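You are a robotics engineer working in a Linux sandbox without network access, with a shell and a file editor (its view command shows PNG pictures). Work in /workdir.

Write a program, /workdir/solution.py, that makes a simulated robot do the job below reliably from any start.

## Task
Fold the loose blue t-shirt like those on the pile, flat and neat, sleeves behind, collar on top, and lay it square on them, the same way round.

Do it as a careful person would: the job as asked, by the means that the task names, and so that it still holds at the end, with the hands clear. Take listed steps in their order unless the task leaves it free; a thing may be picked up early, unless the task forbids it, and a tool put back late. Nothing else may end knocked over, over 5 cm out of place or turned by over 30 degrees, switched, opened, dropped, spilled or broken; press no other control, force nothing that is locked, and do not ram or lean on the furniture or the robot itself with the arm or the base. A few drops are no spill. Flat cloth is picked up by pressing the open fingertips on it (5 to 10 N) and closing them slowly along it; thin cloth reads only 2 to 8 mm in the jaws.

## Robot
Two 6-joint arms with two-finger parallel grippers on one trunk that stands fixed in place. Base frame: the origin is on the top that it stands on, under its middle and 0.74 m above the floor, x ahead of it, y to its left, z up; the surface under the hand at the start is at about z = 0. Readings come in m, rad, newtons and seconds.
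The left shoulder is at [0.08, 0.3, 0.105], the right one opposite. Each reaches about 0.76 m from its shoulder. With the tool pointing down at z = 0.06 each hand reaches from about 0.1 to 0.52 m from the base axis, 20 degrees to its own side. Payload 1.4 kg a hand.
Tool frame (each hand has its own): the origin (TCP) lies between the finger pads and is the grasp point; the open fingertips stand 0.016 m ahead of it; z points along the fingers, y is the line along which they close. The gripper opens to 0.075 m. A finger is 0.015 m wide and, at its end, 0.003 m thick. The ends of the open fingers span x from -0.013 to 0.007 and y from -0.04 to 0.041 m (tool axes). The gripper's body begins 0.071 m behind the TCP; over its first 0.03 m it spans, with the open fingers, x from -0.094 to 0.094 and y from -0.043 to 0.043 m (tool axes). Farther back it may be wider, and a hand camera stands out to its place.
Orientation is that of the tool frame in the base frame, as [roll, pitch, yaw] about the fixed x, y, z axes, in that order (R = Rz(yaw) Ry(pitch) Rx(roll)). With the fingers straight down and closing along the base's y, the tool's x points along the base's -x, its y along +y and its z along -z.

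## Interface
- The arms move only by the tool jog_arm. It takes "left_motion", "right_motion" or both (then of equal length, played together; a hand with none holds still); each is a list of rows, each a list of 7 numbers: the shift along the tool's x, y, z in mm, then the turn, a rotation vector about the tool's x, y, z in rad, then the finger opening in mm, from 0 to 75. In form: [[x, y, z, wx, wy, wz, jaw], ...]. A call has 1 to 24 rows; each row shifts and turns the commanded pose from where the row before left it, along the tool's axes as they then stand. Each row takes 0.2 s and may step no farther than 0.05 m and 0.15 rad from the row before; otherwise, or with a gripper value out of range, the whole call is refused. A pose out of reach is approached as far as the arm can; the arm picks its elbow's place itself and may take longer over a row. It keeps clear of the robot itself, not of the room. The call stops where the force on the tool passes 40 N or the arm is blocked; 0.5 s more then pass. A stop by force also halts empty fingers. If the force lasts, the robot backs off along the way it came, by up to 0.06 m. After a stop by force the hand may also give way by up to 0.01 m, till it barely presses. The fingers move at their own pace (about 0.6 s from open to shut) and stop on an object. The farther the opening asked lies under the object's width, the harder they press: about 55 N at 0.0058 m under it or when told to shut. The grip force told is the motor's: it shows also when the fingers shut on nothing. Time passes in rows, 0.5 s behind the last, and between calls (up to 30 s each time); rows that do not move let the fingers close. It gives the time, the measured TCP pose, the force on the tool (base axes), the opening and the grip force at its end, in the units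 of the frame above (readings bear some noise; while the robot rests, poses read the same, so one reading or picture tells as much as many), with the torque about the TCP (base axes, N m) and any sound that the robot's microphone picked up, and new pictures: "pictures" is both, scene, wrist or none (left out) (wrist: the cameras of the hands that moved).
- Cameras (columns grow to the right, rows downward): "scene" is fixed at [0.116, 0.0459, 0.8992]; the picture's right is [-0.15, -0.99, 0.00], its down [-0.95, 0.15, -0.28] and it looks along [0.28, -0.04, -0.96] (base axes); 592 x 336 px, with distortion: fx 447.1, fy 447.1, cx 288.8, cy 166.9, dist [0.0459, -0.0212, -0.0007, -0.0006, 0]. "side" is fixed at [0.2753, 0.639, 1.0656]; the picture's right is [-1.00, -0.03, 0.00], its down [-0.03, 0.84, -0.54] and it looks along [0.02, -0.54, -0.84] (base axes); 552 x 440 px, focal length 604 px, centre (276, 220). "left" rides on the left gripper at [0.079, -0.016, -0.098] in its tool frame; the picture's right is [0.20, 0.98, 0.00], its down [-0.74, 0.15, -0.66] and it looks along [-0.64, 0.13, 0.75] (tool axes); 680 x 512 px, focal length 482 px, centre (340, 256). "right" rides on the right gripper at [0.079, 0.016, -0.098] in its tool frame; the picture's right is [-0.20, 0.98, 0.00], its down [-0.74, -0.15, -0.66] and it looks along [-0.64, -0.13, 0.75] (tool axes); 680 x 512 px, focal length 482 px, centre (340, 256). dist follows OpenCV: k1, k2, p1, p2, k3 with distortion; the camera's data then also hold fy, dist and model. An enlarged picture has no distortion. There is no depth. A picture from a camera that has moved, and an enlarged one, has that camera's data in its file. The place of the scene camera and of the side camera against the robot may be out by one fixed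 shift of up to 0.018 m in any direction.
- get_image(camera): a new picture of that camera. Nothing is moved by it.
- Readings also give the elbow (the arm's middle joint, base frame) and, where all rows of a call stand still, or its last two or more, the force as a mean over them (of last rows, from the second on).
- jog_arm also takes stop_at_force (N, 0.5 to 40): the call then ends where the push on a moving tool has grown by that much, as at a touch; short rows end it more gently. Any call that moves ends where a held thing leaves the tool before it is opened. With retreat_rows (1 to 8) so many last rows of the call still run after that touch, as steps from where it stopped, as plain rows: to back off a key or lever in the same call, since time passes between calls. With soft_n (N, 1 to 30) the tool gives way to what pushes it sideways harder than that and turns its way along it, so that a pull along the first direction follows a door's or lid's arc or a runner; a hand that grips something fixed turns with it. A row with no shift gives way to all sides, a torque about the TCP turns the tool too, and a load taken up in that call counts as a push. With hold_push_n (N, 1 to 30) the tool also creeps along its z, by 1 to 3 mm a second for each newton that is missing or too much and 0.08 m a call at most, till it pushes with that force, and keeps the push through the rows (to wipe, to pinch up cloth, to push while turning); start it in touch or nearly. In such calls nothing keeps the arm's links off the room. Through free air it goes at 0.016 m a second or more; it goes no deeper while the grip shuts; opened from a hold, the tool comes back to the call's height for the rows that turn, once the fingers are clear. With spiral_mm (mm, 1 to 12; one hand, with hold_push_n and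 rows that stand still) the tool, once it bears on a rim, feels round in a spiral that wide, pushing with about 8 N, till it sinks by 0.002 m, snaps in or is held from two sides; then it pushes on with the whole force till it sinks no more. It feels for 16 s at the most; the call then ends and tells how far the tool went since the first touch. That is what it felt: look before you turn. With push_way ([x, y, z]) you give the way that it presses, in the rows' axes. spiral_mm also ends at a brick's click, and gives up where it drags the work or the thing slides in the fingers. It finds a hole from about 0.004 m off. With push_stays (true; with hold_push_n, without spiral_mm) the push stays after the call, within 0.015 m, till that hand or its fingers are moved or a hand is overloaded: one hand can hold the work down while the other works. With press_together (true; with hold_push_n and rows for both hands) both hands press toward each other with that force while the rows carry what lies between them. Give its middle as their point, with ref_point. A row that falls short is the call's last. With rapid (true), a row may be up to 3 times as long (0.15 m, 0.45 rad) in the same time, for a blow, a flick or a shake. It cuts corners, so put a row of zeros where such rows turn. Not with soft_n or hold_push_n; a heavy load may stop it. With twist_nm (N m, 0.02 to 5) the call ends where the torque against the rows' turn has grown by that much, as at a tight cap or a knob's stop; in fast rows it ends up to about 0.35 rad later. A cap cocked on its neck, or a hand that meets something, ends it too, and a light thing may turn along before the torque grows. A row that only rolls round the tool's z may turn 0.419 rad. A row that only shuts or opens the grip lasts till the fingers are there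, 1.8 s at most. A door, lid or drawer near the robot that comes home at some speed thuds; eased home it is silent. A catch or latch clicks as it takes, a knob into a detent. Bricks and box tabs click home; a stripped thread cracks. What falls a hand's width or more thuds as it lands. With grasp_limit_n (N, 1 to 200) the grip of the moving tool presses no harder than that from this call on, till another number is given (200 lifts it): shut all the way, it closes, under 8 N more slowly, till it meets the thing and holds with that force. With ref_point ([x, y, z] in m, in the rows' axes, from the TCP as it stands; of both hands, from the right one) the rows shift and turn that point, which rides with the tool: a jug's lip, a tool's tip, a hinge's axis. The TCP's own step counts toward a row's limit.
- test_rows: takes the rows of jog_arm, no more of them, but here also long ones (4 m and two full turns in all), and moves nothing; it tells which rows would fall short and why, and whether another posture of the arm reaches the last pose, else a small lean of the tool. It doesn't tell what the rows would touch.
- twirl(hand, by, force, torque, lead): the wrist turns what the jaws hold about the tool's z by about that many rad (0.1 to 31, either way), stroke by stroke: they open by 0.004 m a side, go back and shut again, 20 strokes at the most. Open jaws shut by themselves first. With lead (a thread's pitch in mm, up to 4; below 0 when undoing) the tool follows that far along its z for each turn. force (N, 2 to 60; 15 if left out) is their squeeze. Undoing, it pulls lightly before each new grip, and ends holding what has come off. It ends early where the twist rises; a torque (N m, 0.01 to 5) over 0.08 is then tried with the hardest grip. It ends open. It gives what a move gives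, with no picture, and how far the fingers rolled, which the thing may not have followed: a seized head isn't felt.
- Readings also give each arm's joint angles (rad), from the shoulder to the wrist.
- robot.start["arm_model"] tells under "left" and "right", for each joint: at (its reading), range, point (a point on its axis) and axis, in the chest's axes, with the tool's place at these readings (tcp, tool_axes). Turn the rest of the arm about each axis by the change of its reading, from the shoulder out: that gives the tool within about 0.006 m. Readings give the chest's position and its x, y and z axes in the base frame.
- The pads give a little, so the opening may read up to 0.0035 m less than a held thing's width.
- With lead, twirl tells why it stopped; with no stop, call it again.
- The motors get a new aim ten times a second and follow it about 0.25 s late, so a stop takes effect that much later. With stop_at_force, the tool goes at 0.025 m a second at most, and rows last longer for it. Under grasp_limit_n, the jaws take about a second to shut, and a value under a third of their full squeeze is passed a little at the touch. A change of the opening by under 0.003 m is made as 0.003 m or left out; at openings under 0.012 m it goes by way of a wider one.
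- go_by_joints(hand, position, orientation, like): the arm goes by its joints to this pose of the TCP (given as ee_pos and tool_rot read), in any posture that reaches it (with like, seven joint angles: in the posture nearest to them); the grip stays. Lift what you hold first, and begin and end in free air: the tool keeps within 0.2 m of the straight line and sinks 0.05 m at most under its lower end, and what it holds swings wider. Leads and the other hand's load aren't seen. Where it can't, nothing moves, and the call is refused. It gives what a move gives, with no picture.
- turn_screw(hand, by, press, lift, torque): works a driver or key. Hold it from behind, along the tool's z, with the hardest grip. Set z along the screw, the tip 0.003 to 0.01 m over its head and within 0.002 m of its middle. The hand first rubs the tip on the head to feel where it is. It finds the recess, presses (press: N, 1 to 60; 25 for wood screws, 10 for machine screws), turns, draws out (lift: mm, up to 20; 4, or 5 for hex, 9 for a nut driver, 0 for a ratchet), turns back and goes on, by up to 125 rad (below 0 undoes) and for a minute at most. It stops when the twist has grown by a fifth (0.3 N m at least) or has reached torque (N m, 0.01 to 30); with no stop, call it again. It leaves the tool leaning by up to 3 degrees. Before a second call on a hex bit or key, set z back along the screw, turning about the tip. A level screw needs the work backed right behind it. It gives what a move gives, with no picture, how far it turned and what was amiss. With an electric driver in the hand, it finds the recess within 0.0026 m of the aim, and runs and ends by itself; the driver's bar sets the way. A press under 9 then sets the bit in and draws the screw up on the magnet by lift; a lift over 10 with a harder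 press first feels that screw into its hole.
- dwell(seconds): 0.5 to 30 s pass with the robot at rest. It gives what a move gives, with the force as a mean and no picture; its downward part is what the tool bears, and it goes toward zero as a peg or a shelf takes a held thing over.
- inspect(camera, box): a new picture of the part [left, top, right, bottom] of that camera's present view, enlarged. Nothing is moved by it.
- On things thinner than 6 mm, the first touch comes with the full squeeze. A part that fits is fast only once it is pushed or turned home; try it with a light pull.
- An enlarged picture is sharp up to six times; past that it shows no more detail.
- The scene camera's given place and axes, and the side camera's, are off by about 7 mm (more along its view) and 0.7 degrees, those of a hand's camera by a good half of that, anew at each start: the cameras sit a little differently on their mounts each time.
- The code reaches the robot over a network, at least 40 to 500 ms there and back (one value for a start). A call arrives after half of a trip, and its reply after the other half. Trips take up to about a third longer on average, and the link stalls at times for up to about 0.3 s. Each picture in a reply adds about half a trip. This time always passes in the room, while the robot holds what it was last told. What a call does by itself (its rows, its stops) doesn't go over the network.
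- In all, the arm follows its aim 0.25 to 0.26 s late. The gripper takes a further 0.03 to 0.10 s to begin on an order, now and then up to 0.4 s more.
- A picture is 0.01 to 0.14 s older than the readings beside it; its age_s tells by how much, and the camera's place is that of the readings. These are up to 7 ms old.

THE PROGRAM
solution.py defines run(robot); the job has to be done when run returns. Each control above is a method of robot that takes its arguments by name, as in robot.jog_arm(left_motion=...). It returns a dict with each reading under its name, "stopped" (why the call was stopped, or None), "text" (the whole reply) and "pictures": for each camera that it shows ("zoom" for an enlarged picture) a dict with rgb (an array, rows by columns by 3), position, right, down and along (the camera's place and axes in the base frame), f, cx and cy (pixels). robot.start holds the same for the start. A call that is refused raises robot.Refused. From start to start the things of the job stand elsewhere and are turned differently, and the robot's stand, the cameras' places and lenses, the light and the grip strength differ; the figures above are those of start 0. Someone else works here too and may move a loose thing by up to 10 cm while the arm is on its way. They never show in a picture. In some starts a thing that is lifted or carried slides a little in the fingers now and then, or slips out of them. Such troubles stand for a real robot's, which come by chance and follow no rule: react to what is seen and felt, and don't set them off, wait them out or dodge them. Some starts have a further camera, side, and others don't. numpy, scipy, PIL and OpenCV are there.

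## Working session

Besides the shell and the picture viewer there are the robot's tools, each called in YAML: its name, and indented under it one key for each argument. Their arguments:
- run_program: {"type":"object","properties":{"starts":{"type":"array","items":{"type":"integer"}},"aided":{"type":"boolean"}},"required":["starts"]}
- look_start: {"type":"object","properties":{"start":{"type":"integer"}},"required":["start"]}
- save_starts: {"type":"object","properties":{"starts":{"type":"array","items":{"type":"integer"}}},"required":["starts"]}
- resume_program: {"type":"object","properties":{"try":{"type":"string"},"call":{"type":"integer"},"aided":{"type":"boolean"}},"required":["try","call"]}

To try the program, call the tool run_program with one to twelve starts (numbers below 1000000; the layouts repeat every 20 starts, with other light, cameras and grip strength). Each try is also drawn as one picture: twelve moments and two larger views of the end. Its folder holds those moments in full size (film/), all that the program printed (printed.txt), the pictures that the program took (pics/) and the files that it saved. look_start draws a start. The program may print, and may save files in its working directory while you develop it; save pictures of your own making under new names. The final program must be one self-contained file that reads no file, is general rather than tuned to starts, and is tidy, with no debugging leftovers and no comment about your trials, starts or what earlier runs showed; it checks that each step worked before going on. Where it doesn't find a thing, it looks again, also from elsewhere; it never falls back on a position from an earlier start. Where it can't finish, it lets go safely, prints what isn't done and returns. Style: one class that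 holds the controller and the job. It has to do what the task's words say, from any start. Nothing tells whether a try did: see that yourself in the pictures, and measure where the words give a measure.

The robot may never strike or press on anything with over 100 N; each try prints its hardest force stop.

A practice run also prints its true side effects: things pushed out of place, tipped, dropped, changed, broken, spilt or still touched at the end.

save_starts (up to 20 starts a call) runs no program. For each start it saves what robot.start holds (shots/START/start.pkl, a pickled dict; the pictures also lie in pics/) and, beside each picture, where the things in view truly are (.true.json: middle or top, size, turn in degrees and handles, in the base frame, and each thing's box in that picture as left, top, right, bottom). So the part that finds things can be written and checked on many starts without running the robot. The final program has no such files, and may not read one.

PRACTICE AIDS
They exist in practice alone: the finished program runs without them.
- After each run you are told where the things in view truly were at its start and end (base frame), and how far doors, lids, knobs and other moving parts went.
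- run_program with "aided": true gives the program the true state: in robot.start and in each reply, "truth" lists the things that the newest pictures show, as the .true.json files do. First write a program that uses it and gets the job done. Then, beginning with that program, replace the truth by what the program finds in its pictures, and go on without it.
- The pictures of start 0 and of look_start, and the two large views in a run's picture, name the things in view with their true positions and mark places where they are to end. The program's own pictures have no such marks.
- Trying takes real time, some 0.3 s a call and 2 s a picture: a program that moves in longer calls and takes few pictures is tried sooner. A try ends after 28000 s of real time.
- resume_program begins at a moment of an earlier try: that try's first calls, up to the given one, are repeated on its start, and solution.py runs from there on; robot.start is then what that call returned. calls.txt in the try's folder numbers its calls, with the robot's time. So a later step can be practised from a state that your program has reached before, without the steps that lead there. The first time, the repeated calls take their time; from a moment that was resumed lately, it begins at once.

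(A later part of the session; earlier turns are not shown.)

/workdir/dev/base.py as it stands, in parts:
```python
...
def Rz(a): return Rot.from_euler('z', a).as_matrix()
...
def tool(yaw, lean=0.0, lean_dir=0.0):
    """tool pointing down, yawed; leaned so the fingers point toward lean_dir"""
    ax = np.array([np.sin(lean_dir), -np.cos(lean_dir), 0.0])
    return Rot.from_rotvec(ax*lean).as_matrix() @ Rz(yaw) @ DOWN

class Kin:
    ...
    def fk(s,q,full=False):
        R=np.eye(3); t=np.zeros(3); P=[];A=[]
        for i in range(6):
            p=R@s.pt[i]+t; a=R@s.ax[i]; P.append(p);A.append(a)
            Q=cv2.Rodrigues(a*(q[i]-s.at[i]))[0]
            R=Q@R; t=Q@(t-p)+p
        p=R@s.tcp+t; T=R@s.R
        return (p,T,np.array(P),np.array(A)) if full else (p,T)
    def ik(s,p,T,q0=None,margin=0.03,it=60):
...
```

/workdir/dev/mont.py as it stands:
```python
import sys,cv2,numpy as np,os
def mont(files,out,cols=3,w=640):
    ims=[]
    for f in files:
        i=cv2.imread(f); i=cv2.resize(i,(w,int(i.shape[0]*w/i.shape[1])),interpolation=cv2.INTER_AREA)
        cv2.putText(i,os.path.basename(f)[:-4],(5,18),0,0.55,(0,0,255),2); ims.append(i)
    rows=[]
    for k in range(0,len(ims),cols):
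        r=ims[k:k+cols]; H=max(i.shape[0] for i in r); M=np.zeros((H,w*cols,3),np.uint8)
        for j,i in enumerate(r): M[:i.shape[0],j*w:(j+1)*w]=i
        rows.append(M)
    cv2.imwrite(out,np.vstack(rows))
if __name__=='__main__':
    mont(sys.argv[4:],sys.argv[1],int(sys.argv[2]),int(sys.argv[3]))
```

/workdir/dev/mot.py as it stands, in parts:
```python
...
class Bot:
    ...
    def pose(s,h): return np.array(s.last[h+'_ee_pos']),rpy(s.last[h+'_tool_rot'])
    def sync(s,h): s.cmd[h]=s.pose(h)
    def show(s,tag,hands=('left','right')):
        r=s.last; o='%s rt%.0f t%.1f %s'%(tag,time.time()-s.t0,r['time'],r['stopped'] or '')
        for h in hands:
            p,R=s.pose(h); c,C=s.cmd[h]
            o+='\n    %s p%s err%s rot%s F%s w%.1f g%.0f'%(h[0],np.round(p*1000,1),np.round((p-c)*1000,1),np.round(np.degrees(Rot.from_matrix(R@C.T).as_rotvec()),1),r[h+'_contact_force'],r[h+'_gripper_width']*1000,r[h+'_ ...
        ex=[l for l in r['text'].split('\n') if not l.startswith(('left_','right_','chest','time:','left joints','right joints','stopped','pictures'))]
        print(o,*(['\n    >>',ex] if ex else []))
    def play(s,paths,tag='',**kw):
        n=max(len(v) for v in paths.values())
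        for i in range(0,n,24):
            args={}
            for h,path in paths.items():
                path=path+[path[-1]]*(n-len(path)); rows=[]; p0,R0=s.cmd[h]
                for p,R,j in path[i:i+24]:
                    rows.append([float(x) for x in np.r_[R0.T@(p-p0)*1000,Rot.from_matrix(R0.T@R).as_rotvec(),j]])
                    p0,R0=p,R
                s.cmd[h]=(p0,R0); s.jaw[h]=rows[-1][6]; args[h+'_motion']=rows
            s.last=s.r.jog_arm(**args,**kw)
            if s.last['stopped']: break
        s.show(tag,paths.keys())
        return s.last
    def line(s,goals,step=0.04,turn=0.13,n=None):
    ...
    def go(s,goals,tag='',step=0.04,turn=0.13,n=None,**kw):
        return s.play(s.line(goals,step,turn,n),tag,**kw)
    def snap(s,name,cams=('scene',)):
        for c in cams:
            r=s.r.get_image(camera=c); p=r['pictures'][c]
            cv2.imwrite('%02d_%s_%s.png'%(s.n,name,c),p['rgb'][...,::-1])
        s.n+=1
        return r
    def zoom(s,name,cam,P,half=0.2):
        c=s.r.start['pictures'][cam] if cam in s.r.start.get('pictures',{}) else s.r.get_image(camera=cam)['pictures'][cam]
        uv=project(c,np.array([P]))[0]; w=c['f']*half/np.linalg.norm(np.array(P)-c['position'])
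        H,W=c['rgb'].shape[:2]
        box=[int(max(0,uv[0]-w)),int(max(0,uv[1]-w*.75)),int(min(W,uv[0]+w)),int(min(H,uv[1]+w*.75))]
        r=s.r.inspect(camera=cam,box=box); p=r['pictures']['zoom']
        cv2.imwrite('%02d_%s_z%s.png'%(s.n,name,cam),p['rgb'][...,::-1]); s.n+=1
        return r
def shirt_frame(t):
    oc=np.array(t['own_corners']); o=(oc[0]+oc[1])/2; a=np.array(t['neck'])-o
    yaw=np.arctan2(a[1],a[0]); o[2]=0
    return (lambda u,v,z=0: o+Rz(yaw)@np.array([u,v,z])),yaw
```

```bash
cd /workdir; python3 - <<'EOF'
s=open('dev/mot.py').read()
s=s.replace("""            if s.last['stopped']: break
        s.show(tag,paths.keys())
""","""            short=s.last['stopped'] or 'out of reach' in s.last['text']
            if short: break
        s.show(tag,paths.keys())
        if short or 'hold_push_n' in kw:
            for h in paths: s.sync(h)
        s.short=short
""")
s=s.replace("""    def snap(""","""    def settle(s,goals,tag='settle',it=2,tol=0.002,**kw):
        for i in range(it):
            g={}; e=0
            for h,(p,R) in goals.items():
                m,M=s.pose(h); c,C=s.cmd[h]; e=max(e,np.linalg.norm(p-m))
                g[h]=[(c+p-m,R@M.T@C,None)]
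            if e<tol: break
            s.go(g,tag,**kw)
    def things(s):
        t=s.last['truth']; return t['things'] if isinstance(t,dict) else t
    def snap(""")
open('dev/mot.py','w').write(s)
EOF
cat > dev/e4.py <<'EOF'
def run(robot):
    b=Bot(robot); b.show('start')
    t=b.things()[0]
    S,yaw=shirt_frame(t)
    o=S(0,0); print(o,yaw)
    o1=np.array([0.14,-0.02,0]); y1=0.0
    if o[0]>0.2: g={'left':(0.035,0.125),'right':(0.035,-0.125)}; push=4
    elif o[0]<0.1: g={'left':(0.385,0.13),'right':(0.385,-0.13)}; push=4
    else: g={'left':(0.31,0.2),'right':(0.035,-0.02)}; push=2
    T={h:tool(yaw,0.35 if g[h][0]>0.2 else 0,yaw) for h in g}
    b.go({h:[(S(*g[h],0.07),T[h],40)] for h in g},'above')
    b.go({h:[(S(*g[h],0.04),T[h],40)] for h in g},'near')
    b.settle({h:(S(*g[h],0.04),T[h]) for h in g})
    b.go({h:[(*b.cmd[h],40)] for h in g},'press',n=10,hold_push_n=push)
    G={}
    for h in g:
        p,R=b.cmd[h]; G[h]=[]
        for k in np.linspace(0,1,13)[1:]:
            a=(y1-yaw)*k; G[h].append((o+(o1-o)*k+Rz(a)@(p-o),Rz(a)@R,40))
    b.play(G,'slide',hold_push_n=push,pictures='scene')
    b.go({h:[(b.cmd[h][0]+[0,0,0.07],b.cmd[h][1],40)] for h in g},'up',step=0.02)
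    b.go({'left':[(np.array([0.2,0.45,0.12]),tool(0.5),75)],'right':[(np.array([0.3,-0.3,0.12]),tool(0),75)]},'away',pictures='scene')
    b.zoom('end','scene',np.array([0.36,0,0]),0.36)
EOF
cat dev/base.py dev/mot.py dev/e4.py > solution.py
```

```text
(no output)
```

run_program:
  starts: [10,3,14]
  aided: true

```text
start 10: the program ran to its end; ended at 16 s after 9 calls; force stops 0; side effects: none; picture: runs/006_start10/film.png
truly, at the start (base frame, m): blue t-shirt middle [0.496, 0.056, 0.002], its own corners (two of the hem, then the upper outer ends) [[0.292, -0.144, 0.002], [0.242, 0.186, 0.002], [0.57, 0.321, 0.002], [0.648, -0.176, 0.003]], the middle of its top edge [0.697, 0.087, 0.002], 100% lying open; folded blue t-shirt middle [0.27, 0.468, 0.031], turned -122.0 degrees; folded blue t-shirt middle [0.263, 0.466, 0.01], turned -125.0 degrees
truly, at the end (base frame, m): blue t-shirt middle [0.379, -0.008, 0.002], its own corners (two of the hem, then the upper outer ends) [[0.155, -0.18, 0.002], [0.143, 0.144, 0.002], [0.485, 0.247, 0.002], [0.501, -0.256, 0.002]], the middle of its top edge [0.582, -0.002, 0.002], 100% lying open; folded blue t-shirt middle [0.27, 0.468, 0.031], turned -122.0 degrees; folded blue t-shirt middle [0.263, 0.466, 0.01], turned -125.0 degrees
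start rt0 t0.0 
    l p[398.  293.2 112.9] err[0. 0. 0.] rot[0. 0. 0.] F[0.2, 0.0, -0.2] w74.9 g0
    r p[ 397.3 -293.   121.4] err[0. 0. 0.] rot[0. 0. 0.] F[-0.4, 0.0, -0.1] w74.9 g0
[0.267 0.021 0.   ] 0.15229980027248408
above rt2 t1.9 
    l p[279.6 152.4  70. ] err[-3.   2.5  0. ] rot[-0.3  2.  -2.2] F[3.7, -1.7, 0.7] w40.0 g0
    r p[318.5 -99.1  74.9] err[-2.1 -1.9  4.9] rot[0.9 0.4 1.5] F[1.7, 1.5, 1.7] w40.0 g0
near rt2 t3.0 
    l p[277.8 151.5  47.8] err[-4.8  1.6  7.8] rot[-0.4  1.3 -0.7] F[0.4, 0.9, 1.8] w40.0 g0
    r p[316.7 -99.1  49.8] err[-3.9 -1.9  9.8] rot[0.4 0.4 0.6] F[-0.4, -0.3, 1.1] w40.0 g0
settle rt3 t4.0 
    l p[286.9 148.1  40.5] err[-0.6 -0.1  8.3] rot[-1.1  0.3 -0.6] F[0.1, 0.8, 2.3] w40.0 g0
    r p[324.1 -94.5  39.4] err[-0.3  0.9  9.2] rot[1.3 0.  0.9] F[0.2, 0.0, 2.2] w40.0 g0
settle rt4 t5.0 
    l p[287.2 147.9  38.2] err[ 4.  -2.1  6.5] rot[-1.4 -1.  -0.2] F[-0.5, 1.1, 1.6] w40.0 g0
    r p[323.4 -96.1  37. ] err[2.5 2.  6.2] rot[ 1.6 -0.5  0.8] F[2.5, -0.5, 1.8] w40.0 g0
press rt11 t7.8 
    l p[284.2 149.3  19.1] err[  1.   -0.7 -12.6] rot[-0.9 -0.2 -0.2] F[1.3, 0.9, 8.8] w40.0 g0
    r p[322.6 -96.9  18.5] err[  1.7   1.2 -12.3] rot[ 1.5 -0.6  0.5] F[0.9, 0.0, 6.1] w40.0 g0
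slide rt35 t11.1 
    l p[185.3  96.7  21.6] err[ 8.8 -7.5  2.5] rot[-1.3 -1.4 -0.1] F[5.2, -1.4, 7.8] w39.8 g0
    r p[ 190.2 -133.7   20.1] err[13.1 11.3  1.6] rot[ 1.4 -1.9  0. ] F[6.2, 1.9, 7.5] w40.0 g0
up rt43 t12.9 
    l p[178.7 102.   75. ] err[ -6.6   5.3 -16.6] rot[ 2.2  1.7 -0.1] F[1.2, 0.7, -2.9] w40.0 g0
    r p[ 178.2 -143.    74.4] err[-12.   -9.3 -15.7] rot[-2.9  2.8 -0.2] F[1.0, -1.2, -2.7] w40.0 g0
away rt45 t15.6 
    l p[181.9 450.8 119.5] err[-18.1   0.8  -0.5] rot[1.8 2.3 1.6] F[-2.6, -3.7, -2.1] w74.9 g0
    r p[ 287.2 -304.4  114.2] err[-12.8  -4.4  -5.8] rot[-2.2  1.8 -1.5] F[-5.6, 1.1, -2.8] w74.9 g0

start 3: the program ran to its end; ended at 17 s after 9 calls; force stops 0; side effects: none; picture: runs/006_start3/film.png
truly, at the start (base frame, m): blue t-shirt middle [0.305, 0.012, 0.002], its own corners (two of the hem, then the upper outer ends) [[0.124, -0.209, 0.002], [0.038, 0.112, 0.002], [0.35, 0.285, 0.003], [0.481, -0.202, 0.003]], the middle of its top edge [0.501, 0.064, 0.002], 100% lying open; folded blue t-shirt middle [0.277, 0.518, 0.031], turned -85.0 degrees; folded blue t-shirt middle [0.279, 0.513, 0.01], turned -87.0 degrees
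truly, at the end (base frame, m): blue t-shirt middle [0.382, -0.002, 0.002], its own corners (two of the hem, then the upper outer ends) [[0.15, -0.168, 0.002], [0.15, 0.165, 0.002], [0.499, 0.248, 0.002], [0.496, -0.254, 0.002]], the middle of its top edge [0.584, -0.002, 0.002], 100% lying open; folded blue t-shirt middle [0.277, 0.518, 0.031], turned -85.0 degrees; folded blue t-shirt middle [0.279, 0.513, 0.01], turned -87.0 degrees
start rt0 t0.0 
    l p[398.  296.1 113.1] err[0. 0. 0.] rot[0. 0. 0.] F[0.1, -0.4, -0.8] w75.0 g0
    r p[ 398.9 -293.1  121.3] err[0. 0. 0.] rot[0. 0. 0.] F[-0.1, 0.5, -0.6] w75.0 g0
[ 0.081  -0.0485  0.    ] 0.26171350240120506
above rt2 t2.1 
    l p[414.7 176.9  63.6] err[-4.6  0.2 -6.4] rot[ 0.1  2.8 -1.8] F[6.0, -2.7, 1.2] w40.0 g0
    r p[477.1 -76.5  72.3] err[-9.4 -2.   2.3] rot[0.3 1.5 1. ] F[-7.6, -3.8, -2.5] w40.0 g0
near rt2 t3.0 
    l p[413.  178.8  40.9] err[-6.3  2.1  0.9] rot[ 0.2  1.9 -0.6] F[2.3, -1.2, 0.7] w40.0 g0
    r p[481.9 -75.3  51. ] err[-4.6 -0.8 11. ] rot[0.4 0.5 0.6] F[0.0, -0.3, 1.6] w40.0 g0
settle rt3 t4.1 
    l p[425.3 175.2  40.4] err[-0.2  0.6  1.3] rot[-0.5  0.6 -0.7] F[2.7, -0.6, 0.6] w40.0 g0
    r p[490.2 -72.   40.6] err[-1.   1.6 11.6] rot[ 1.  -0.5  1. ] F[-2.0, -0.5, 1.7] w40.0 g0
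settle rt4 t5.1 
    l p[425.4 175.6  40.4] err[ 5.9 -0.5  1.7] rot[-0.9 -0.7 -0.3] F[1.4, 0.0, -0.6] w40.0 g0
    r p[490.2 -72.5  40.3] err[ 2.7  3.6 11.9] rot[ 1.5 -1.4  1.1] F[-3.6, -3.0, -0.3] w40.0 g0
press rt12 t7.8 
    l p[430.1 176.3  23.2] err[ 10.6   0.2 -15.5] rot[-0.6 -0.7  0. ] F[1.1, -2.1, 5.8] w40.0 g0
    r p[493.5 -72.6  22.1] err[ 6.   3.5 -6.3] rot[ 1.1 -0.7  0.8] F[-5.5, -3.1, 5.1] w40.0 g0
slide rt32 t10.9 
    l p[545.9 118.2  24.2] err[10.5 11.4  1. ] rot[ 0.6 -2.6  2. ] F[-9.6, 5.5, 3.4] w40.0 g1
    r p[ 540.  -134.3   22.3] err[ 7.8 15.7  0.2] rot[ 1.9 -2.3  1.6] F[-5.4, -0.4, 5.1] w39.9 g0
up rt40 t12.7 
    l p[547.2 113.6  81.5] err[  1.3  -4.6 -12.7] rot[-0.3  1.2 -0.8] F[-11.4, 5.2, -2.1] w40.0 g0
    r p[ 542.2 -143.1   73.5] err[  2.2  -8.8 -18.8] rot[-1.7  1.1 -1. ] F[-11.3, -3.0, -3.1] w40.0 g0
away rt45 t16.2 
    l p[213.6 452.3 110.9] err[13.6  2.3 -9.1] rot[-0.1  2.9 -0.3] F[0.3, 0.1, -1.0] w74.8 g0
    r p[ 303.7 -300.9  110.6] err[ 3.7 -0.9 -9.4] rot[-3.5  2.4 -2.8] F[4.5, 0.8, 1.3] w72.4 g0

start 14: the program ran to its end; ended at 15 s after 9 calls; force stops 0; side effects: none; picture: runs/006_start14/film.png
truly, at the start (base frame, m): blue t-shirt middle [0.372, -0.079, 0.002], its own corners (two of the hem, then the upper outer ends) [[0.145, -0.252, 0.002], [0.136, 0.081, 0.002], [0.48, 0.177, 0.003], [0.494, -0.328, 0.003]], the middle of its top edge [0.575, -0.073, 0.002], 100% lying open; folded blue t-shirt middle [0.259, 0.358, 0.031], turned -76.0 degrees; folded blue t-shirt middle [0.261, 0.356, 0.01], turned -79.0 degrees
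truly, at the end (base frame, m): blue t-shirt middle [0.372, -0.033, 0.002], its own corners (two of the hem, then the upper outer ends) [[0.138, -0.196, 0.002], [0.144, 0.135, 0.002], [0.489, 0.218, 0.003], [0.483, -0.287, 0.002]], the middle of its top edge [0.573, -0.036, 0.002], 100% lying open; folded blue t-shirt middle [0.259, 0.358, 0.031], turned -76.0 degrees; folded blue t-shirt middle [0.261, 0.356, 0.01], turned -79.0 degrees
start rt0 t0.0 
    l p[398.5 292.2 114.1] err[0. 0. 0.] rot[0. 0. 0.] F[0.5, -0.4, 0.3] w74.9 g0
    r p[ 398.7 -293.3  121.9] err[0. 0. 0.] rot[0. 0. 0.] F[-0.5, 0.6, -0.2] w74.9 g0
[ 0.1405 -0.0855  0.    ] 0.02876076690322438
above rt1 t2.3 
    l p[441.  124.4  79. ] err[-3.6  1.1  9. ] rot[-1.   0.6 -1.4] F[-1.9, 1.1, 1.7] w39.9 g0
    r p[ 174.3 -106.1   71.6] err[-1.8 -1.6  1.6] rot[-0.3  1.4  2.2] F[2.8, 2.5, 1.4] w39.9 g0
near rt2 t3.2 
    l p[439.8 125.7  48.3] err[-4.8  2.4  8.3] rot[-0.3  1.1 -0.6] F[0.9, 0.7, 0.9] w39.9 g0
    r p[ 171.8 -107.1   46.8] err[-4.3 -2.6  6.8] rot[-0.4  1.   0.3] F[1.3, -0.2, 1.9] w39.9 g0
settle rt2 t4.0 
    l p[449.7 122.5  44.1] err[ 0.3  1.5 12.4] rot[-0.8 -0.3 -0.7] F[1.1, 0.2, 3.4] w39.9 g0
    r p[ 178.6 -100.4   40.5] err[-1.7  1.5  7.3] rot[0.8 0.4 0.5] F[0.7, -0.2, 3.1] w39.9 g0
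settle rt3 t4.9 
    l p[449.2 122.9  40. ] err[ 4.8  1.1 12.4] rot[-1.2 -1.4 -0.5] F[-0.2, 1.0, 1.7] w39.9 g0
    r p[ 179.9 -100.6   38.3] err[2.1 5.4 5.6] rot[ 1.5 -0.5  0.7] F[0.6, 0.1, 2.4] w39.9 g0
press rt8 t7.6 
    l p[454.3 121.8  20.6] err[ 9.9  0.  -7. ] rot[-1.  -0.9 -0.3] F[-0.1, -1.2, 4.9] w39.9 g0
    r p[ 177.6 -103.2   25.5] err[-0.2  2.8 -7.2] rot[0.8 0.1 0.6] F[-0.1, 0.2, 2.3] w39.9 g0
slide rt26 t10.7 
    l p[465.5 165.6  20.6] err[  5.9 -12.6   0. ] rot[-0.5 -1.5  0.4] F[4.8, -4.9, 4.3] w39.9 g0
    r p[176.1 -51.2  20.5] err[ -0.5 -12.4  -5. ] rot[-1.7  0.4 -0.1] F[-1.9, -5.8, 4.6] w40.3 g1
up rt32 t12.2 
    l p[459.2 172.9  67. ] err[ -6.3   7.3 -23.6] rot[1.1 3.1 0. ] F[0.6, -1.1, -2.0] w39.9 g0
    r p[180.8 -42.1  73.4] err[  4.7   9.1 -17.1] rot[ 0.4 -0.3 -0.4] F[1.5, -0.5, -2.3] w39.9 g0
away rt35 t14.9 
    l p[198.1 458.5 127.5] err[-1.9  8.5  7.5] rot[2.  1.4 1.3] F[-4.3, -2.3, -3.3] w74.9 g0
    r p[ 298.6 -292.   107.6] err[ -1.4   8.  -12.4] rot[-0.4 -1.3 -2. ] F[-4.3, 0.5, -2.6] w74.9 g0
```

```bash
cd /workdir; for r in runs/00[678]*; do echo $r; cat $r/printed.txt | cut -c1-220; done; python3 dev/mont.py tmp/m.png 3 660 runs/00[678]*/00_end*.png
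```

```text
runs/006_start10
start rt0 t0.0 
    l p[398.  293.2 112.9] err[0. 0. 0.] rot[0. 0. 0.] F[0.2, 0.0, -0.2] w74.9 g0
    r p[ 397.3 -293.   121.4] err[0. 0. 0.] rot[0. 0. 0.] F[-0.4, 0.0, -0.1] w74.9 g0
[0.267 0.021 0.   ] 0.15229980027248408
above rt2 t1.9 
    l p[279.6 152.4  70. ] err[-3.   2.5  0. ] rot[-0.3  2.  -2.2] F[3.7, -1.7, 0.7] w40.0 g0
    r p[318.5 -99.1  74.9] err[-2.1 -1.9  4.9] rot[0.9 0.4 1.5] F[1.7, 1.5, 1.7] w40.0 g0
near rt2 t3.0 
    l p[277.8 151.5  47.8] err[-4.8  1.6  7.8] rot[-0.4  1.3 -0.7] F[0.4, 0.9, 1.8] w40.0 g0
    r p[316.7 -99.1  49.8] err[-3.9 -1.9  9.8] rot[0.4 0.4 0.6] F[-0.4, -0.3, 1.1] w40.0 g0
settle rt3 t4.0 
    l p[286.9 148.1  40.5] err[-0.6 -0.1  8.3] rot[-1.1  0.3 -0.6] F[0.1, 0.8, 2.3] w40.0 g0
    r p[324.1 -94.5  39.4] err[-0.3  0.9  9.2] rot[1.3 0.  0.9] F[0.2, 0.0, 2.2] w40.0 g0
settle rt4 t5.0 
    l p[287.2 147.9  38.2] err[ 4.  -2.1  6.5] rot[-1.4 -1.  -0.2] F[-0.5, 1.1, 1.6] w40.0 g0
    r p[323.4 -96.1  37. ] err[2.5 2.  6.2] rot[ 1.6 -0.5  0.8] F[2.5, -0.5, 1.8] w40.0 g0
press rt11 t7.8 
    l p[284.2 149.3  19.1] err[  1.   -0.7 -12.6] rot[-0.9 -0.2 -0.2] F[1.3, 0.9, 8.8] w40.0 g0
    r p[322.6 -96.9  18.5] err[  1.7   1.2 -12.3] rot[ 1.5 -0.6  0.5] F[0.9, 0.0, 6.1] w40.0 g0
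slide rt35 t11.1 
    l p[185.3  96.7  21.6] err[ 8.8 -7.5  2.5] rot[-1.3 -1.4 -0.1] F[5.2, -1.4, 7.8] w39.8 g0
    r p[ 190.2 -133.7   20.1] err[13.1 11.3  1.6] rot[ 1.4 -1.9  0. ] F[6.2, 1.9, 7.5] w40.0 g0
up rt43 t12.9 
    l p[178.7 102.   75. ] err[ -6.6   5.3 -16.6] rot[ 2.2  1.7 -0.1] F[1.2, 0.7, -2.9] w40.0 g0
    r p[ 178.2 -143.    74.4] err[-12.   -9.3 -15.7] rot[-2.9  2.8 -0.2] F[1.0, -1.2, -2.7] w40.0 g0
away rt45 t15.6 
    l p[181.9 450.8 119.5] err[-18.1   0.8  -0.5] rot[1.8 2.3 1.6] F[-2.6, -3.7, -2.1] w74.9 g0
    r p[ 287.2 -304.4  114.2] err[-12.8  -4.4  -5.8] rot[-2.2  1.8 -1.5] F[-5.6, 1.1, -2.8] w74.9 g0
runs/006_start14
start rt0 t0.0 
    l p[398.5 292.2 114.1] err[0. 0. 0.] rot[0. 0. 0.] F[0.5, -0.4, 0.3] w74.9 g0
    r p[ 398.7 -293.3  121.9] err[0. 0. 0.] rot[0. 0. 0.] F[-0.5, 0.6, -0.2] w74.9 g0
[ 0.1405 -0.0855  0.    ] 0.02876076690322438
above rt1 t2.3 
    l p[441.  124.4  79. ] err[-3.6  1.1  9. ] rot[-1.   0.6 -1.4] F[-1.9, 1.1, 1.7] w39.9 g0
    r p[ 174.3 -106.1   71.6] err[-1.8 -1.6  1.6] rot[-0.3  1.4  2.2] F[2.8, 2.5, 1.4] w39.9 g0
near rt2 t3.2 
    l p[439.8 125.7  48.3] err[-4.8  2.4  8.3] rot[-0.3  1.1 -0.6] F[0.9, 0.7, 0.9] w39.9 g0
    r p[ 171.8 -107.1   46.8] err[-4.3 -2.6  6.8] rot[-0.4  1.   0.3] F[1.3, -0.2, 1.9] w39.9 g0
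settle rt2 t4.0 
    l p[449.7 122.5  44.1] err[ 0.3  1.5 12.4] rot[-0.8 -0.3 -0.7] F[1.1, 0.2, 3.4] w39.9 g0
    r p[ 178.6 -100.4   40.5] err[-1.7  1.5  7.3] rot[0.8 0.4 0.5] F[0.7, -0.2, 3.1] w39.9 g0
settle rt3 t4.9 
    l p[449.2 122.9  40. ] err[ 4.8  1.1 12.4] rot[-1.2 -1.4 -0.5] F[-0.2, 1.0, 1.7] w39.9 g0
    r p[ 179.9 -100.6   38.3] err[2.1 5.4 5.6] rot[ 1.5 -0.5  0.7] F[0.6, 0.1, 2.4] w39.9 g0
press rt8 t7.6 
    l p[454.3 121.8  20.6] err[ 9.9  0.  -7. ] rot[-1.  -0.9 -0.3] F[-0.1, -1.2, 4.9] w39.9 g0
    r p[ 177.6 -103.2   25.5] err[-0.2  2.8 -7.2] rot[0.8 0.1 0.6] F[-0.1, 0.2, 2.3] w39.9 g0
slide rt26 t10.7 
    l p[465.5 165.6  20.6] err[  5.9 -12.6   0. ] rot[-0.5 -1.5  0.4] F[4.8, -4.9, 4.3] w39.9 g0
    r p[176.1 -51.2  20.5] err[ -0.5 -12.4  -5. ] rot[-1.7  0.4 -0.1] F[-1.9, -5.8, 4.6] w40.3 g1
up rt32 t12.2 
    l p[459.2 172.9  67. ] err[ -6.3   7.3 -23.6] rot[1.1 3.1 0. ] F[0.6, -1.1, -2.0] w39.9 g0
    r p[180.8 -42.1  73.4] err[  4.7   9.1 -17.1] rot[ 0.4 -0.3 -0.4] F[1.5, -0.5, -2.3] w39.9 g0
away rt35 t14.9 
    l p[198.1 458.5 127.5] err[-1.9  8.5  7.5] rot[2.  1.4 1.3] F[-4.3, -2.3, -3.3] w74.9 g0
    r p[ 298.6 -292.   107.6] err[ -1.4   8.  -12.4] rot[-0.4 -1.3 -2. ] F[-4.3, 0.5, -2.6] w74.9 g0
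runs/006_start3
start rt0 t0.0 
    l p[398.  296.1 113.1] err[0. 0. 0.] rot[0. 0. 0.] F[0.1, -0.4, -0.8] w75.0 g0
    r p[ 398.9 -293.1  121.3] err[0. 0. 0.] rot[0. 0. 0.] F[-0.1, 0.5, -0.6] w75.0 g0
[ 0.081  -0.0485  0.    ] 0.26171350240120506
above rt2 t2.1 
    l p[414.7 176.9  63.6] err[-4.6  0.2 -6.4] rot[ 0.1  2.8 -1.8] F[6.0, -2.7, 1.2] w40.0 g0
    r p[477.1 -76.5  72.3] err[-9.4 -2.   2.3] rot[0.3 1.5 1. ] F[-7.6, -3.8, -2.5] w40.0 g0
near rt2 t3.0 
    l p[413.  178.8  40.9] err[-6.3  2.1  0.9] rot[ 0.2  1.9 -0.6] F[2.3, -1.2, 0.7] w40.0 g0
    r p[481.9 -75.3  51. ] err[-4.6 -0.8 11. ] rot[0.4 0.5 0.6] F[0.0, -0.3, 1.6] w40.0 g0
settle rt3 t4.1 
    l p[425.3 175.2  40.4] err[-0.2  0.6  1.3] rot[-0.5  0.6 -0.7] F[2.7, -0.6, 0.6] w40.0 g0
    r p[490.2 -72.   40.6] err[-1.   1.6 11.6] rot[ 1.  -0.5  1. ] F[-2.0, -0.5, 1.7] w40.0 g0
settle rt4 t5.1 
    l p[425.4 175.6  40.4] err[ 5.9 -0.5  1.7] rot[-0.9 -0.7 -0.3] F[1.4, 0.0, -0.6] w40.0 g0
    r p[490.2 -72.5  40.3] err[ 2.7  3.6 11.9] rot[ 1.5 -1.4  1.1] F[-3.6, -3.0, -0.3] w40.0 g0
press rt12 t7.8 
    l p[430.1 176.3  23.2] err[ 10.6   0.2 -15.5] rot[-0.6 -0.7  0. ] F[1.1, -2.1, 5.8] w40.0 g0
    r p[493.5 -72.6  22.1] err[ 6.   3.5 -6.3] rot[ 1.1 -0.7  0.8] F[-5.5, -3.1, 5.1] w40.0 g0
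slide rt32 t10.9 
    l p[545.9 118.2  24.2] err[10.5 11.4  1. ] rot[ 0.6 -2.6  2. ] F[-9.6, 5.5, 3.4] w40.0 g1
    r p[ 540.  -134.3   22.3] err[ 7.8 15.7  0.2] rot[ 1.9 -2.3  1.6] F[-5.4, -0.4, 5.1] w39.9 g0
up rt40 t12.7 
    l p[547.2 113.6  81.5] err[  1.3  -4.6 -12.7] rot[-0.3  1.2 -0.8] F[-11.4, 5.2, -2.1] w40.0 g0
    r p[ 542.2 -143.1   73.5] err[  2.2  -8.8 -18.8] rot[-1.7  1.1 -1. ] F[-11.3, -3.0, -3.1] w40.0 g0
away rt45 t16.2 
    l p[213.6 452.3 110.9] err[13.6  2.3 -9.1] rot[-0.1  2.9 -0.3] F[0.3, 0.1, -1.0] w74.8 g0
    r p[ 303.7 -300.9  110.6] err[ 3.7 -0.9 -9.4] rot[-3.5  2.4 -2.8] F[4.5, 0.8, 1.3] w72.4 g0
```

View /workdir/tmp/m.png

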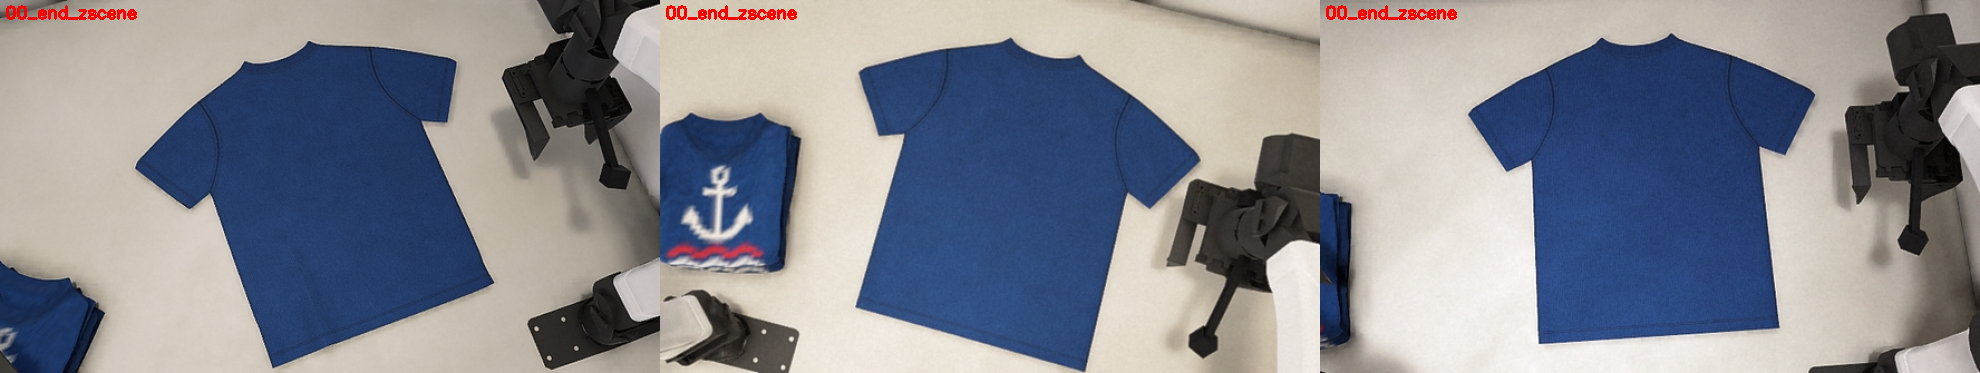

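```bash
cd /workdir; cat >> dev/mot.py <<'EOF'
import builtins
_log=open('log.txt','w')
def print(*a,**k):
    builtins.print(*a,**k,file=_log); _log.flush()
def rows_of(p0,R0,path):
    rows=[]
    for p,R in path:
        rows.append([float(x) for x in np.r_[R0.T@(p-p0)*1000,Rot.from_matrix(R0.T@R).as_rotvec(),40]]); p0,R0=p,R
    return rows
EOF
cat > dev/e5.py <<'EOF'
import pickle
def run(robot):
    b=Bot(robot); st=robot.start
    K={h:Kin(st['arm_model'][h],np.array(st['chest position'])) for h in ('left','right')}
    rng=np.random.default_rng(int(st['pictures']['scene']['position'][0]*1e4))
    out=[]
    def rand(h,mode):
        sg=1 if h=='left' else -1
        while True:
            p=np.array([rng.uniform(0.08,0.55),sg*rng.uniform(-0.18,0.2),rng.uniform(0.02,0.14)])
            if mode=='own':
                a=rng.uniform(-1,1.6); r=rng.uniform(0.05,0.2); p=np.array([0.06+r*np.cos(a),sg*(0.3+r*np.sin(a)),rng.uniform(0.03,0.28)])
            if mode=='pole':
                p=np.array([rng.uniform(0.02,0.16),sg*rng.uniform(-0.18,0.2),rng.uniform(0.02,0.12)])
            rad=np.arctan2(p[1]-sg*0.3,p[0]-0.06)
            T=tool(rad+rng.uniform(-1.7,1.7),rng.uniform(0,0.8),rad+rng.uniform(-1.5,1.5)+(np.pi*(rng.random()<0.4) if mode=='own' else 0))
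            q,e=K[h].ik(p,T,margin=0.08)
            if e<5e-4: return p,T
    for i in range(420):
        mode=['two','two','two','two','own','pole'][i%6]
        hs=('left','right') if mode=='two' else ('left',)
        tg={h:rand(h,mode) for h in hs}
        args={}; paths={}
        for h in hs:
            p0,R0=b.pose(h); p,R=tg[h]; w=Rot.from_matrix(R0.T@R).as_rotvec()
            paths[h]=[(p0+(p-p0)*t,R0@Rot.from_rotvec(w*t).as_matrix()) for t in np.linspace(0,1,25)[1:]]
            args[h+'_motion']=rows_of(p0,R0,paths[h])
        try: r=robot.test_rows(**args); tx=r['text']
        except robot.Refused as e: tx='REFUSED '+str(e)
        out.append((mode,paths,tx))
    pickle.dump((st['arm_model'],out),open('probe.pkl','wb'))
EOF
cat dev/base.py dev/mot.py dev/e5.py > solution.py
```

```text
(no output)
```

run_program:
  starts: [10,30,50]

```text
start 10: the program ran to its end; ended at 140 s after 420 calls; force stops 0; side effects: none; picture: runs/007_start10/film.png
truly, at the start (base frame, m): blue t-shirt middle [0.496, 0.056, 0.002], its own corners (two of the hem, then the upper outer ends) [[0.292, -0.144, 0.002], [0.242, 0.186, 0.002], [0.57, 0.321, 0.002], [0.648, -0.176, 0.003]], the middle of its top edge [0.697, 0.087, 0.002], 100% lying open; folded blue t-shirt middle [0.27, 0.468, 0.031], turned -122.0 degrees; folded blue t-shirt middle [0.263, 0.466, 0.01], turned -125.0 degrees
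truly, at the end (base frame, m): blue t-shirt middle [0.496, 0.056, 0.002], its own corners (two of the hem, then the upper outer ends) [[0.292, -0.144, 0.002], [0.242, 0.186, 0.002], [0.57, 0.321, 0.002], [0.648, -0.176, 0.003]], the middle of its top edge [0.697, 0.087, 0.002], 100% lying open; folded blue t-shirt middle [0.27, 0.468, 0.031], turned -122.0 degrees; folded blue t-shirt middle [0.263, 0.466, 0.01], turned -125.0 degrees

start 30: the program ran to its end; ended at 79 s after 420 calls; force stops 0; side effects: none; picture: runs/007_start30/film.png
truly, at the start (base frame, m): blue t-shirt middle [0.496, 0.056, 0.002], its own corners (two of the hem, then the upper outer ends) [[0.292, -0.144, 0.002], [0.242, 0.186, 0.002], [0.57, 0.321, 0.002], [0.648, -0.176, 0.003]], the middle of its top edge [0.697, 0.087, 0.002], 100% lying open; folded blue t-shirt middle [0.27, 0.468, 0.031], turned -122.0 degrees; folded blue t-shirt middle [0.263, 0.466, 0.01], turned -125.0 degrees
truly, at the end (base frame, m): blue t-shirt middle [0.496, 0.056, 0.002], its own corners (two of the hem, then the upper outer ends) [[0.292, -0.144, 0.002], [0.242, 0.186, 0.002], [0.57, 0.321, 0.002], [0.648, -0.176, 0.003]], the middle of its top edge [0.697, 0.087, 0.002], 100% lying open; folded blue t-shirt middle [0.27, 0.468, 0.031], turned -122.0 degrees; folded blue t-shirt middle [0.263, 0.466, 0.01], turned -125.0 degrees

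start 50: the program ran to its end; ended at 207 s after 420 calls; force stops 0; side effects: none; picture: runs/007_start50/film.png
truly, at the start (base frame, m): blue t-shirt middle [0.496, 0.056, 0.002], its own corners (two of the hem, then the upper outer ends) [[0.292, -0.144, 0.002], [0.242, 0.186, 0.002], [0.57, 0.321, 0.002], [0.648, -0.176, 0.003]], the middle of its top edge [0.697, 0.087, 0.002], 100% lying open; folded blue t-shirt middle [0.27, 0.468, 0.031], turned -122.0 degrees; folded blue t-shirt middle [0.263, 0.466, 0.01], turned -125.0 degrees
truly, at the end (base frame, m): blue t-shirt middle [0.496, 0.056, 0.002], its own corners (two of the hem, then the upper outer ends) [[0.292, -0.144, 0.002], [0.242, 0.186, 0.002], [0.57, 0.321, 0.002], [0.648, -0.176, 0.003]], the middle of its top edge [0.697, 0.087, 0.002], 100% lying open; folded blue t-shirt middle [0.27, 0.468, 0.031], turned -122.0 degrees; folded blue t-shirt middle [0.263, 0.466, 0.01], turned -125.0 degrees
```

```bash
cd /workdir; python3 - <<'EOF'
import pickle,glob,re,collections
c=collections.Counter()
for f in glob.glob('runs/007*/probe.pkl'):
    m,out=pickle.load(open(f,'rb'))
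    for mode,paths,tx in out:
        for w in set(re.findall(r'row \d+: ([^;)]*)',tx)): c[mode,w]+=1
        c[mode]+=1
print(c)
for o in out[:8]: print(o[0],o[2][:420],'\n')
EOF
```

```text
Counter({'two': 840, ('two', 'the arm would meet the other arm'): 277, 'own': 210, 'pole': 210, ('pole', "the arm would meet the robot's body"): 78, ('own', "the arm would meet the robot's body"): 71, ('two', "the arm would meet the robot's body"): 49, ('two', 'joint 4 at its end (1 is at the shoulder'): 1, ('pole', 'joint 6 at its end (1 is at the shoulder'): 1})
two left hand would fall short: row 21 (row 21: the arm would meet the other arm; short by 0.011 m and 0.087 rad; another posture of the arm reaches the last pose) 

two every row is in reach 

two every row is in reach 

two every row is in reach 

own left hand would fall short: row 22, 23, 24 (row 22: the arm would meet the robot's body; short by 0.012 m and 0.07 rad; no clear posture reaches the last pose from here) 

pole every row is in reach 

two every row is in reach 

two left hand would fall short: row 20, 21 (row 20: the arm would meet the other arm; short by 0.003 m and 0.0 rad; another posture of the arm reaches the last pose)
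right hand would fall short: row 21 (row 21: the arm would meet the other arm; short by 0.015 m and 0.017 rad; another posture of the arm reaches the last pose) 
```

```bash
cd /workdir; cat > dev/caps.py <<'EOF'
import sys; sys.path.insert(0,'/workdir/dev')
from base import *
def frames(K,q):
    """link frames (origin, R) : x along link / outward, y joint axis"""
    p,T,P,A=K.fk(q,True)
    def fr(o,x,y):
        x=x/np.linalg.norm(x); y=y-x*(y@x); y/=np.linalg.norm(y); return np.c_[x,y,np.cross(x,y),o]
    ay=A[1]
    out=np.cross(ay,[0,0,1.0])
    f0=fr(np.r_[P[0][:2],0],out,ay)
    f1=fr(P[1],P[2]-P[1],ay); f2=fr(P[2],P[3]-P[2],ay)
    a6=A[4]*K.sg
    f3=fr(P[3],a6,ay)
    f5=np.c_[T,p]
    return np.array([f0,f1,f2,f3,f5])
# link, a(3), b(3), r
C0=np.array([
 [0, 0,0,0.0, 0.02,0,0.10, 0.045],
 [1, 0,0,0, 0.264,0,0, 0.04],
 [2, 0,0,0, 0.06,0,0.05, 0.045],
 [2, 0.06,0,0.045, 0.25,0,0, 0.035],
 [3, 0,0,0, 0.04,0,-0.02, 0.035],
 [3, 0.04,0,-0.07, 0.08,0,-0.07, 0.035],
 [4, -0.045,0,-0.17, -0.045,0,-0.09, 0.035],
 [4, -0.06,0,-0.08, -0.02,0,-0.08, 0.045],
 [4, -0.02,0,-0.13, 0.079,0,-0.098, 0.02],
 [4, -0.03,0,-0.05, 0,0,0.0, 0.025]])
POLE0=np.array([[0,0,0.0, 0,0,0.04, 0.05],[0,0,0.05,-0.05,0,0.6,0.025]])
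def segs(F,C):
    L=F[...,C[:,0].astype(int),:,:]
    a=np.einsum('...kij,kj->...ki',L[...,:3],C[:,1:4])+L[...,3]
    b=np.einsum('...kij,kj->...ki',L[...,:3],C[:,4:7])+L[...,3]
    return a,b
def segdist(a,b,c,d):
    u=b-a;v=d-c;w=a-c
    A=(u*u).sum(-1)+1e-12;B=(u*v).sum(-1);C=(v*v).sum(-1)+1e-12;D=(u*w).sum(-1);E=(v*w).sum(-1)
    s=np.clip((B*E-C*D)/(A*C-B*B+1e-14),0,1); t=np.clip((B*s+E)/C,0,1); s=np.clip((B*t-D)/A,0,1)
    return np.linalg.norm(w+u*s[...,None]-v*t[...,None],axis=-1)
def pair(FL,FR,C):
    a,b=segs(FL,C); c,d=segs(FR,C)
    return segdist(a[...,:,None,:],b[...,:,None,:],c[...,None,:,:],d[...,None,:,:])-C[:,7][:,None]-C[:,7][None]
def body(F,C,Pl):
    a,b=segs(F,C)
    d1=segdist(a[...,1:,None,:],b[...,1:,None,:],Pl[:,:3],Pl[:,3:6])-C[1:,7][:,None]-Pl[:,6]
    d2=segdist(a[...,4:,None,:],b[...,4:,None,:],a[...,None,:2,:],b[...,None,:2,:])-C[4:,7][:,None]-C[:2,7]
    return np.minimum(d1.min((-1,-2)),d2.min((-1,-2)))
def kins(m):
    K={h:Kin(m[h],np.array([0,0,0.105])) for h in ('left','right')}
    K['left'].sg=1; K['right'].sg=-1
    return K
EOF
cat > tmp/fitcaps.py <<'EOF'
import sys; sys.path.insert(0,'dev')
from caps import *
import pickle,glob,re
from scipy.optimize import least_squares
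D=[]
for f in glob.glob('runs/007*/probe.pkl'):
    m,out=pickle.load(open(f,'rb')); K=kins(m)
    for mode,paths,tx in out:
        if 'REFUSED' in tx or 'joint' in tx: continue
        hits=[(int(a),w) for a,w in re.findall(r'\(row (\d+): the arm would meet the (other|robot)',tx)]
        if not hits and 'every row' not in tx: continue
        k,w=min(hits) if hits else (25,None)
        F={}
        for h in ('left','right'):
            q=K[h].at.copy(); F[h]=[]
            for i in range(min(k,24)):
                if h in paths: q,e=K[h].ik(*paths[h][i],q,margin=0)
                F[h].append(frames(K[h],q))
        for i in range(max(0,min(k,24)-3),min(k,24)):
            D.append((F['left'][i],F['right'][i],0 if i+1<k else (1 if w=='other' else 2)))
FL=np.array([d[0] for d in D]);FR=np.array([d[1] for d in D]);Y=np.array([d[2] for d in D])
def unpack(x):
    C=C0.copy(); C[:,[1,3,4,6,7]]+=x[:50].reshape(10,5); P=POLE0.copy(); P[:,[0,2,3,5,6]]+=x[50:].reshape(2,5); return C,P
def dist(x):
    C,P=unpack(x); return pair(FL,FR,C).min((1,2)),np.minimum(body(FL,C,P),body(FR,C,P))
def res(x):
    a,b=dist(x)
    r=np.where(Y==0,np.minimum(np.minimum(a,b)-0.002,0),np.where(Y==1,np.maximum(a+0.002,0),np.maximum(b+0.002,0)))
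    return np.r_[r,0.15*x]
s=least_squares(res,np.zeros(60),loss='soft_l1',f_scale=0.005,max_nfev=40,diff_step=None,x_scale=0.01)
C,P=unpack(s.x); np.set_printoptions(precision=3,suppress=True); print(C);print(P)
r=res(s.x)[:len(Y)]
for y in range(3): print(y,(Y==y).sum(),np.percentile(np.abs(r[Y==y]),[50,80,90,97,100]))
np.savez('dev/caps.npz',C=C,P=P)
EOF
time python3 tmp/fitcaps.py
```

```text
[[ 0.    -0.022  0.     0.012  0.048  0.     0.112  0.057]
 [ 1.     0.003  0.    -0.06   0.26   0.    -0.028  0.009]
 [ 2.     0.004  0.    -0.017  0.076  0.    -0.014  0.002]
 [ 2.     0.083  0.    -0.012  0.204  0.    -0.01   0.013]
 [ 3.    -0.003  0.    -0.018  0.053  0.    -0.019  0.014]
 [ 3.     0.105  0.    -0.068  0.099  0.    -0.107  0.016]
 [ 4.    -0.026  0.    -0.184 -0.075  0.    -0.105  0.009]
 [ 4.    -0.06   0.    -0.072 -0.022  0.    -0.068  0.025]
 [ 4.    -0.021  0.    -0.123  0.069  0.    -0.098 -0.004]
 [ 4.    -0.024  0.    -0.054 -0.007  0.    -0.004  0.003]]
[[ 0.026  0.     0.009 -0.007  0.     0.078  0.073]
 [-0.013  0.     0.049 -0.011  0.     0.602  0.001]]
0 3304 [0.    0.    0.    0.008 0.049]
1 274 [0.    0.009 0.015 0.027 0.044]
2 196 [0.001 0.01  0.014 0.029 0.049]
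real	5m41.146s
user	5m13.326s
sys	0m31.765s
```

```bash
cd /workdir; cat > tmp/prep.py <<'EOF'
import sys; sys.path.insert(0,'dev')
from caps import *
import pickle,glob,re
D=[]
for f in glob.glob('runs/007*/probe.pkl'):
    m,out=pickle.load(open(f,'rb')); K=kins(m)
    for mode,paths,tx in out:
        if 'REFUSED' in tx or 'joint' in tx: continue
        hits=[(int(a),w) for a,w in re.findall(r'\(row (\d+): the arm would meet the (other|robot)',tx)]
        if not hits and 'every row' not in tx: continue
        k,w=min(hits) if hits else (25,None)
        F={}
        for h in ('left','right'):
            q=K[h].at.copy(); F[h]=[]
            for i in range(24):
                if h in paths: q,e=K[h].ik(*paths[h][i],q,margin=0,it=8)
                F[h].append(frames(K[h],q))
        D.append((mode,np.array(F['left']),np.array(F['right']),k,w,tx))
pickle.dump(D,open('tmp/D.pkl','wb'))
EOF
time python3 tmp/prep.py; cat > tmp/an.py <<'EOF'
import sys; sys.path.insert(0,'dev')
from caps import *
import pickle,collections
D=pickle.load(open('tmp/D.pkl','rb'))
st=collections.defaultdict(list); fr=collections.defaultdict(list)
for mode,FL,FR,k,w,tx in D:
    if mode!='two': continue
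    if w=='other':
        d=pair(FL[k-1],FR[k-1],C0); i=np.unravel_index(d.argmin(),d.shape); st[tuple(sorted(map(int,i)))].append(d.min())
    elif w is None:
        d=pair(FL[-1],FR[-1],C0); i=np.unravel_index(d.argmin(),d.shape); fr[tuple(sorted(map(int,i)))].append(d.min())
for k in sorted(st): print(k,len(st[k]),np.round(np.percentile(st[k],[0,25,50,75,100])*1000),'free',np.round(np.sort(fr[k])[:4]*1000))
EOF
python3 tmp/an.py
```

```text
(1, 5) 11 [-23. -20. -13.  -7.  -1.] free [-34. -24. -23. -15.]
(2, 5) 5 [-28. -10.  -5.  -4.   8.] free [-13.   4.  25.  44.]
(3, 4) 3 [-15. -11.  -6.  -3.   1.] free [-65. -47. -20.  -9.]
(3, 5) 19 [-23. -16. -13.  -7.   3.] free [-69. -67. -34. -28.]
(4, 5) 29 [-35. -25. -17. -14.  -0.] free [-49. -45.   9.  12.]
(5, 5) 75 [-47. -34. -25. -16.   3.] free [-53. -20. -16.  -3.]
(5, 6) 37 [-36. -30. -24. -13.  -2.] free [-41.  -0.  15.  17.]
(5, 7) 31 [-35. -15.  -9.   4.  22.] free [-74. -14.  -9.  -3.]
(5, 8) 18 [-25. -16. -10.  -1.  17.] free [-48. -16.  -4.   9.]
(6, 7) 1 [-3. -3. -3. -3. -3.] free [-66. -55. -55. 253.]
(6, 8) 1 [-10. -10. -10. -10. -10.] free [-35. -22. -18.]
(7, 7) 21 [-70. -41. -31. -19. -12.] free [-69. -23. -20. -14.]
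(7, 8) 16 [-56. -49. -33. -24.   0.] free [-64. -53. -48. -37.]
(7, 9) 5 [-47. -42. -26. -23.  20.] free [-48.   4.   4.  27.]
(8, 9) 2 [-31. -30. -30. -29. -29.] free [-17.  21.  22.  24.]
real	1m4.777s
user	1m4.684s
sys	0m0.192s
```

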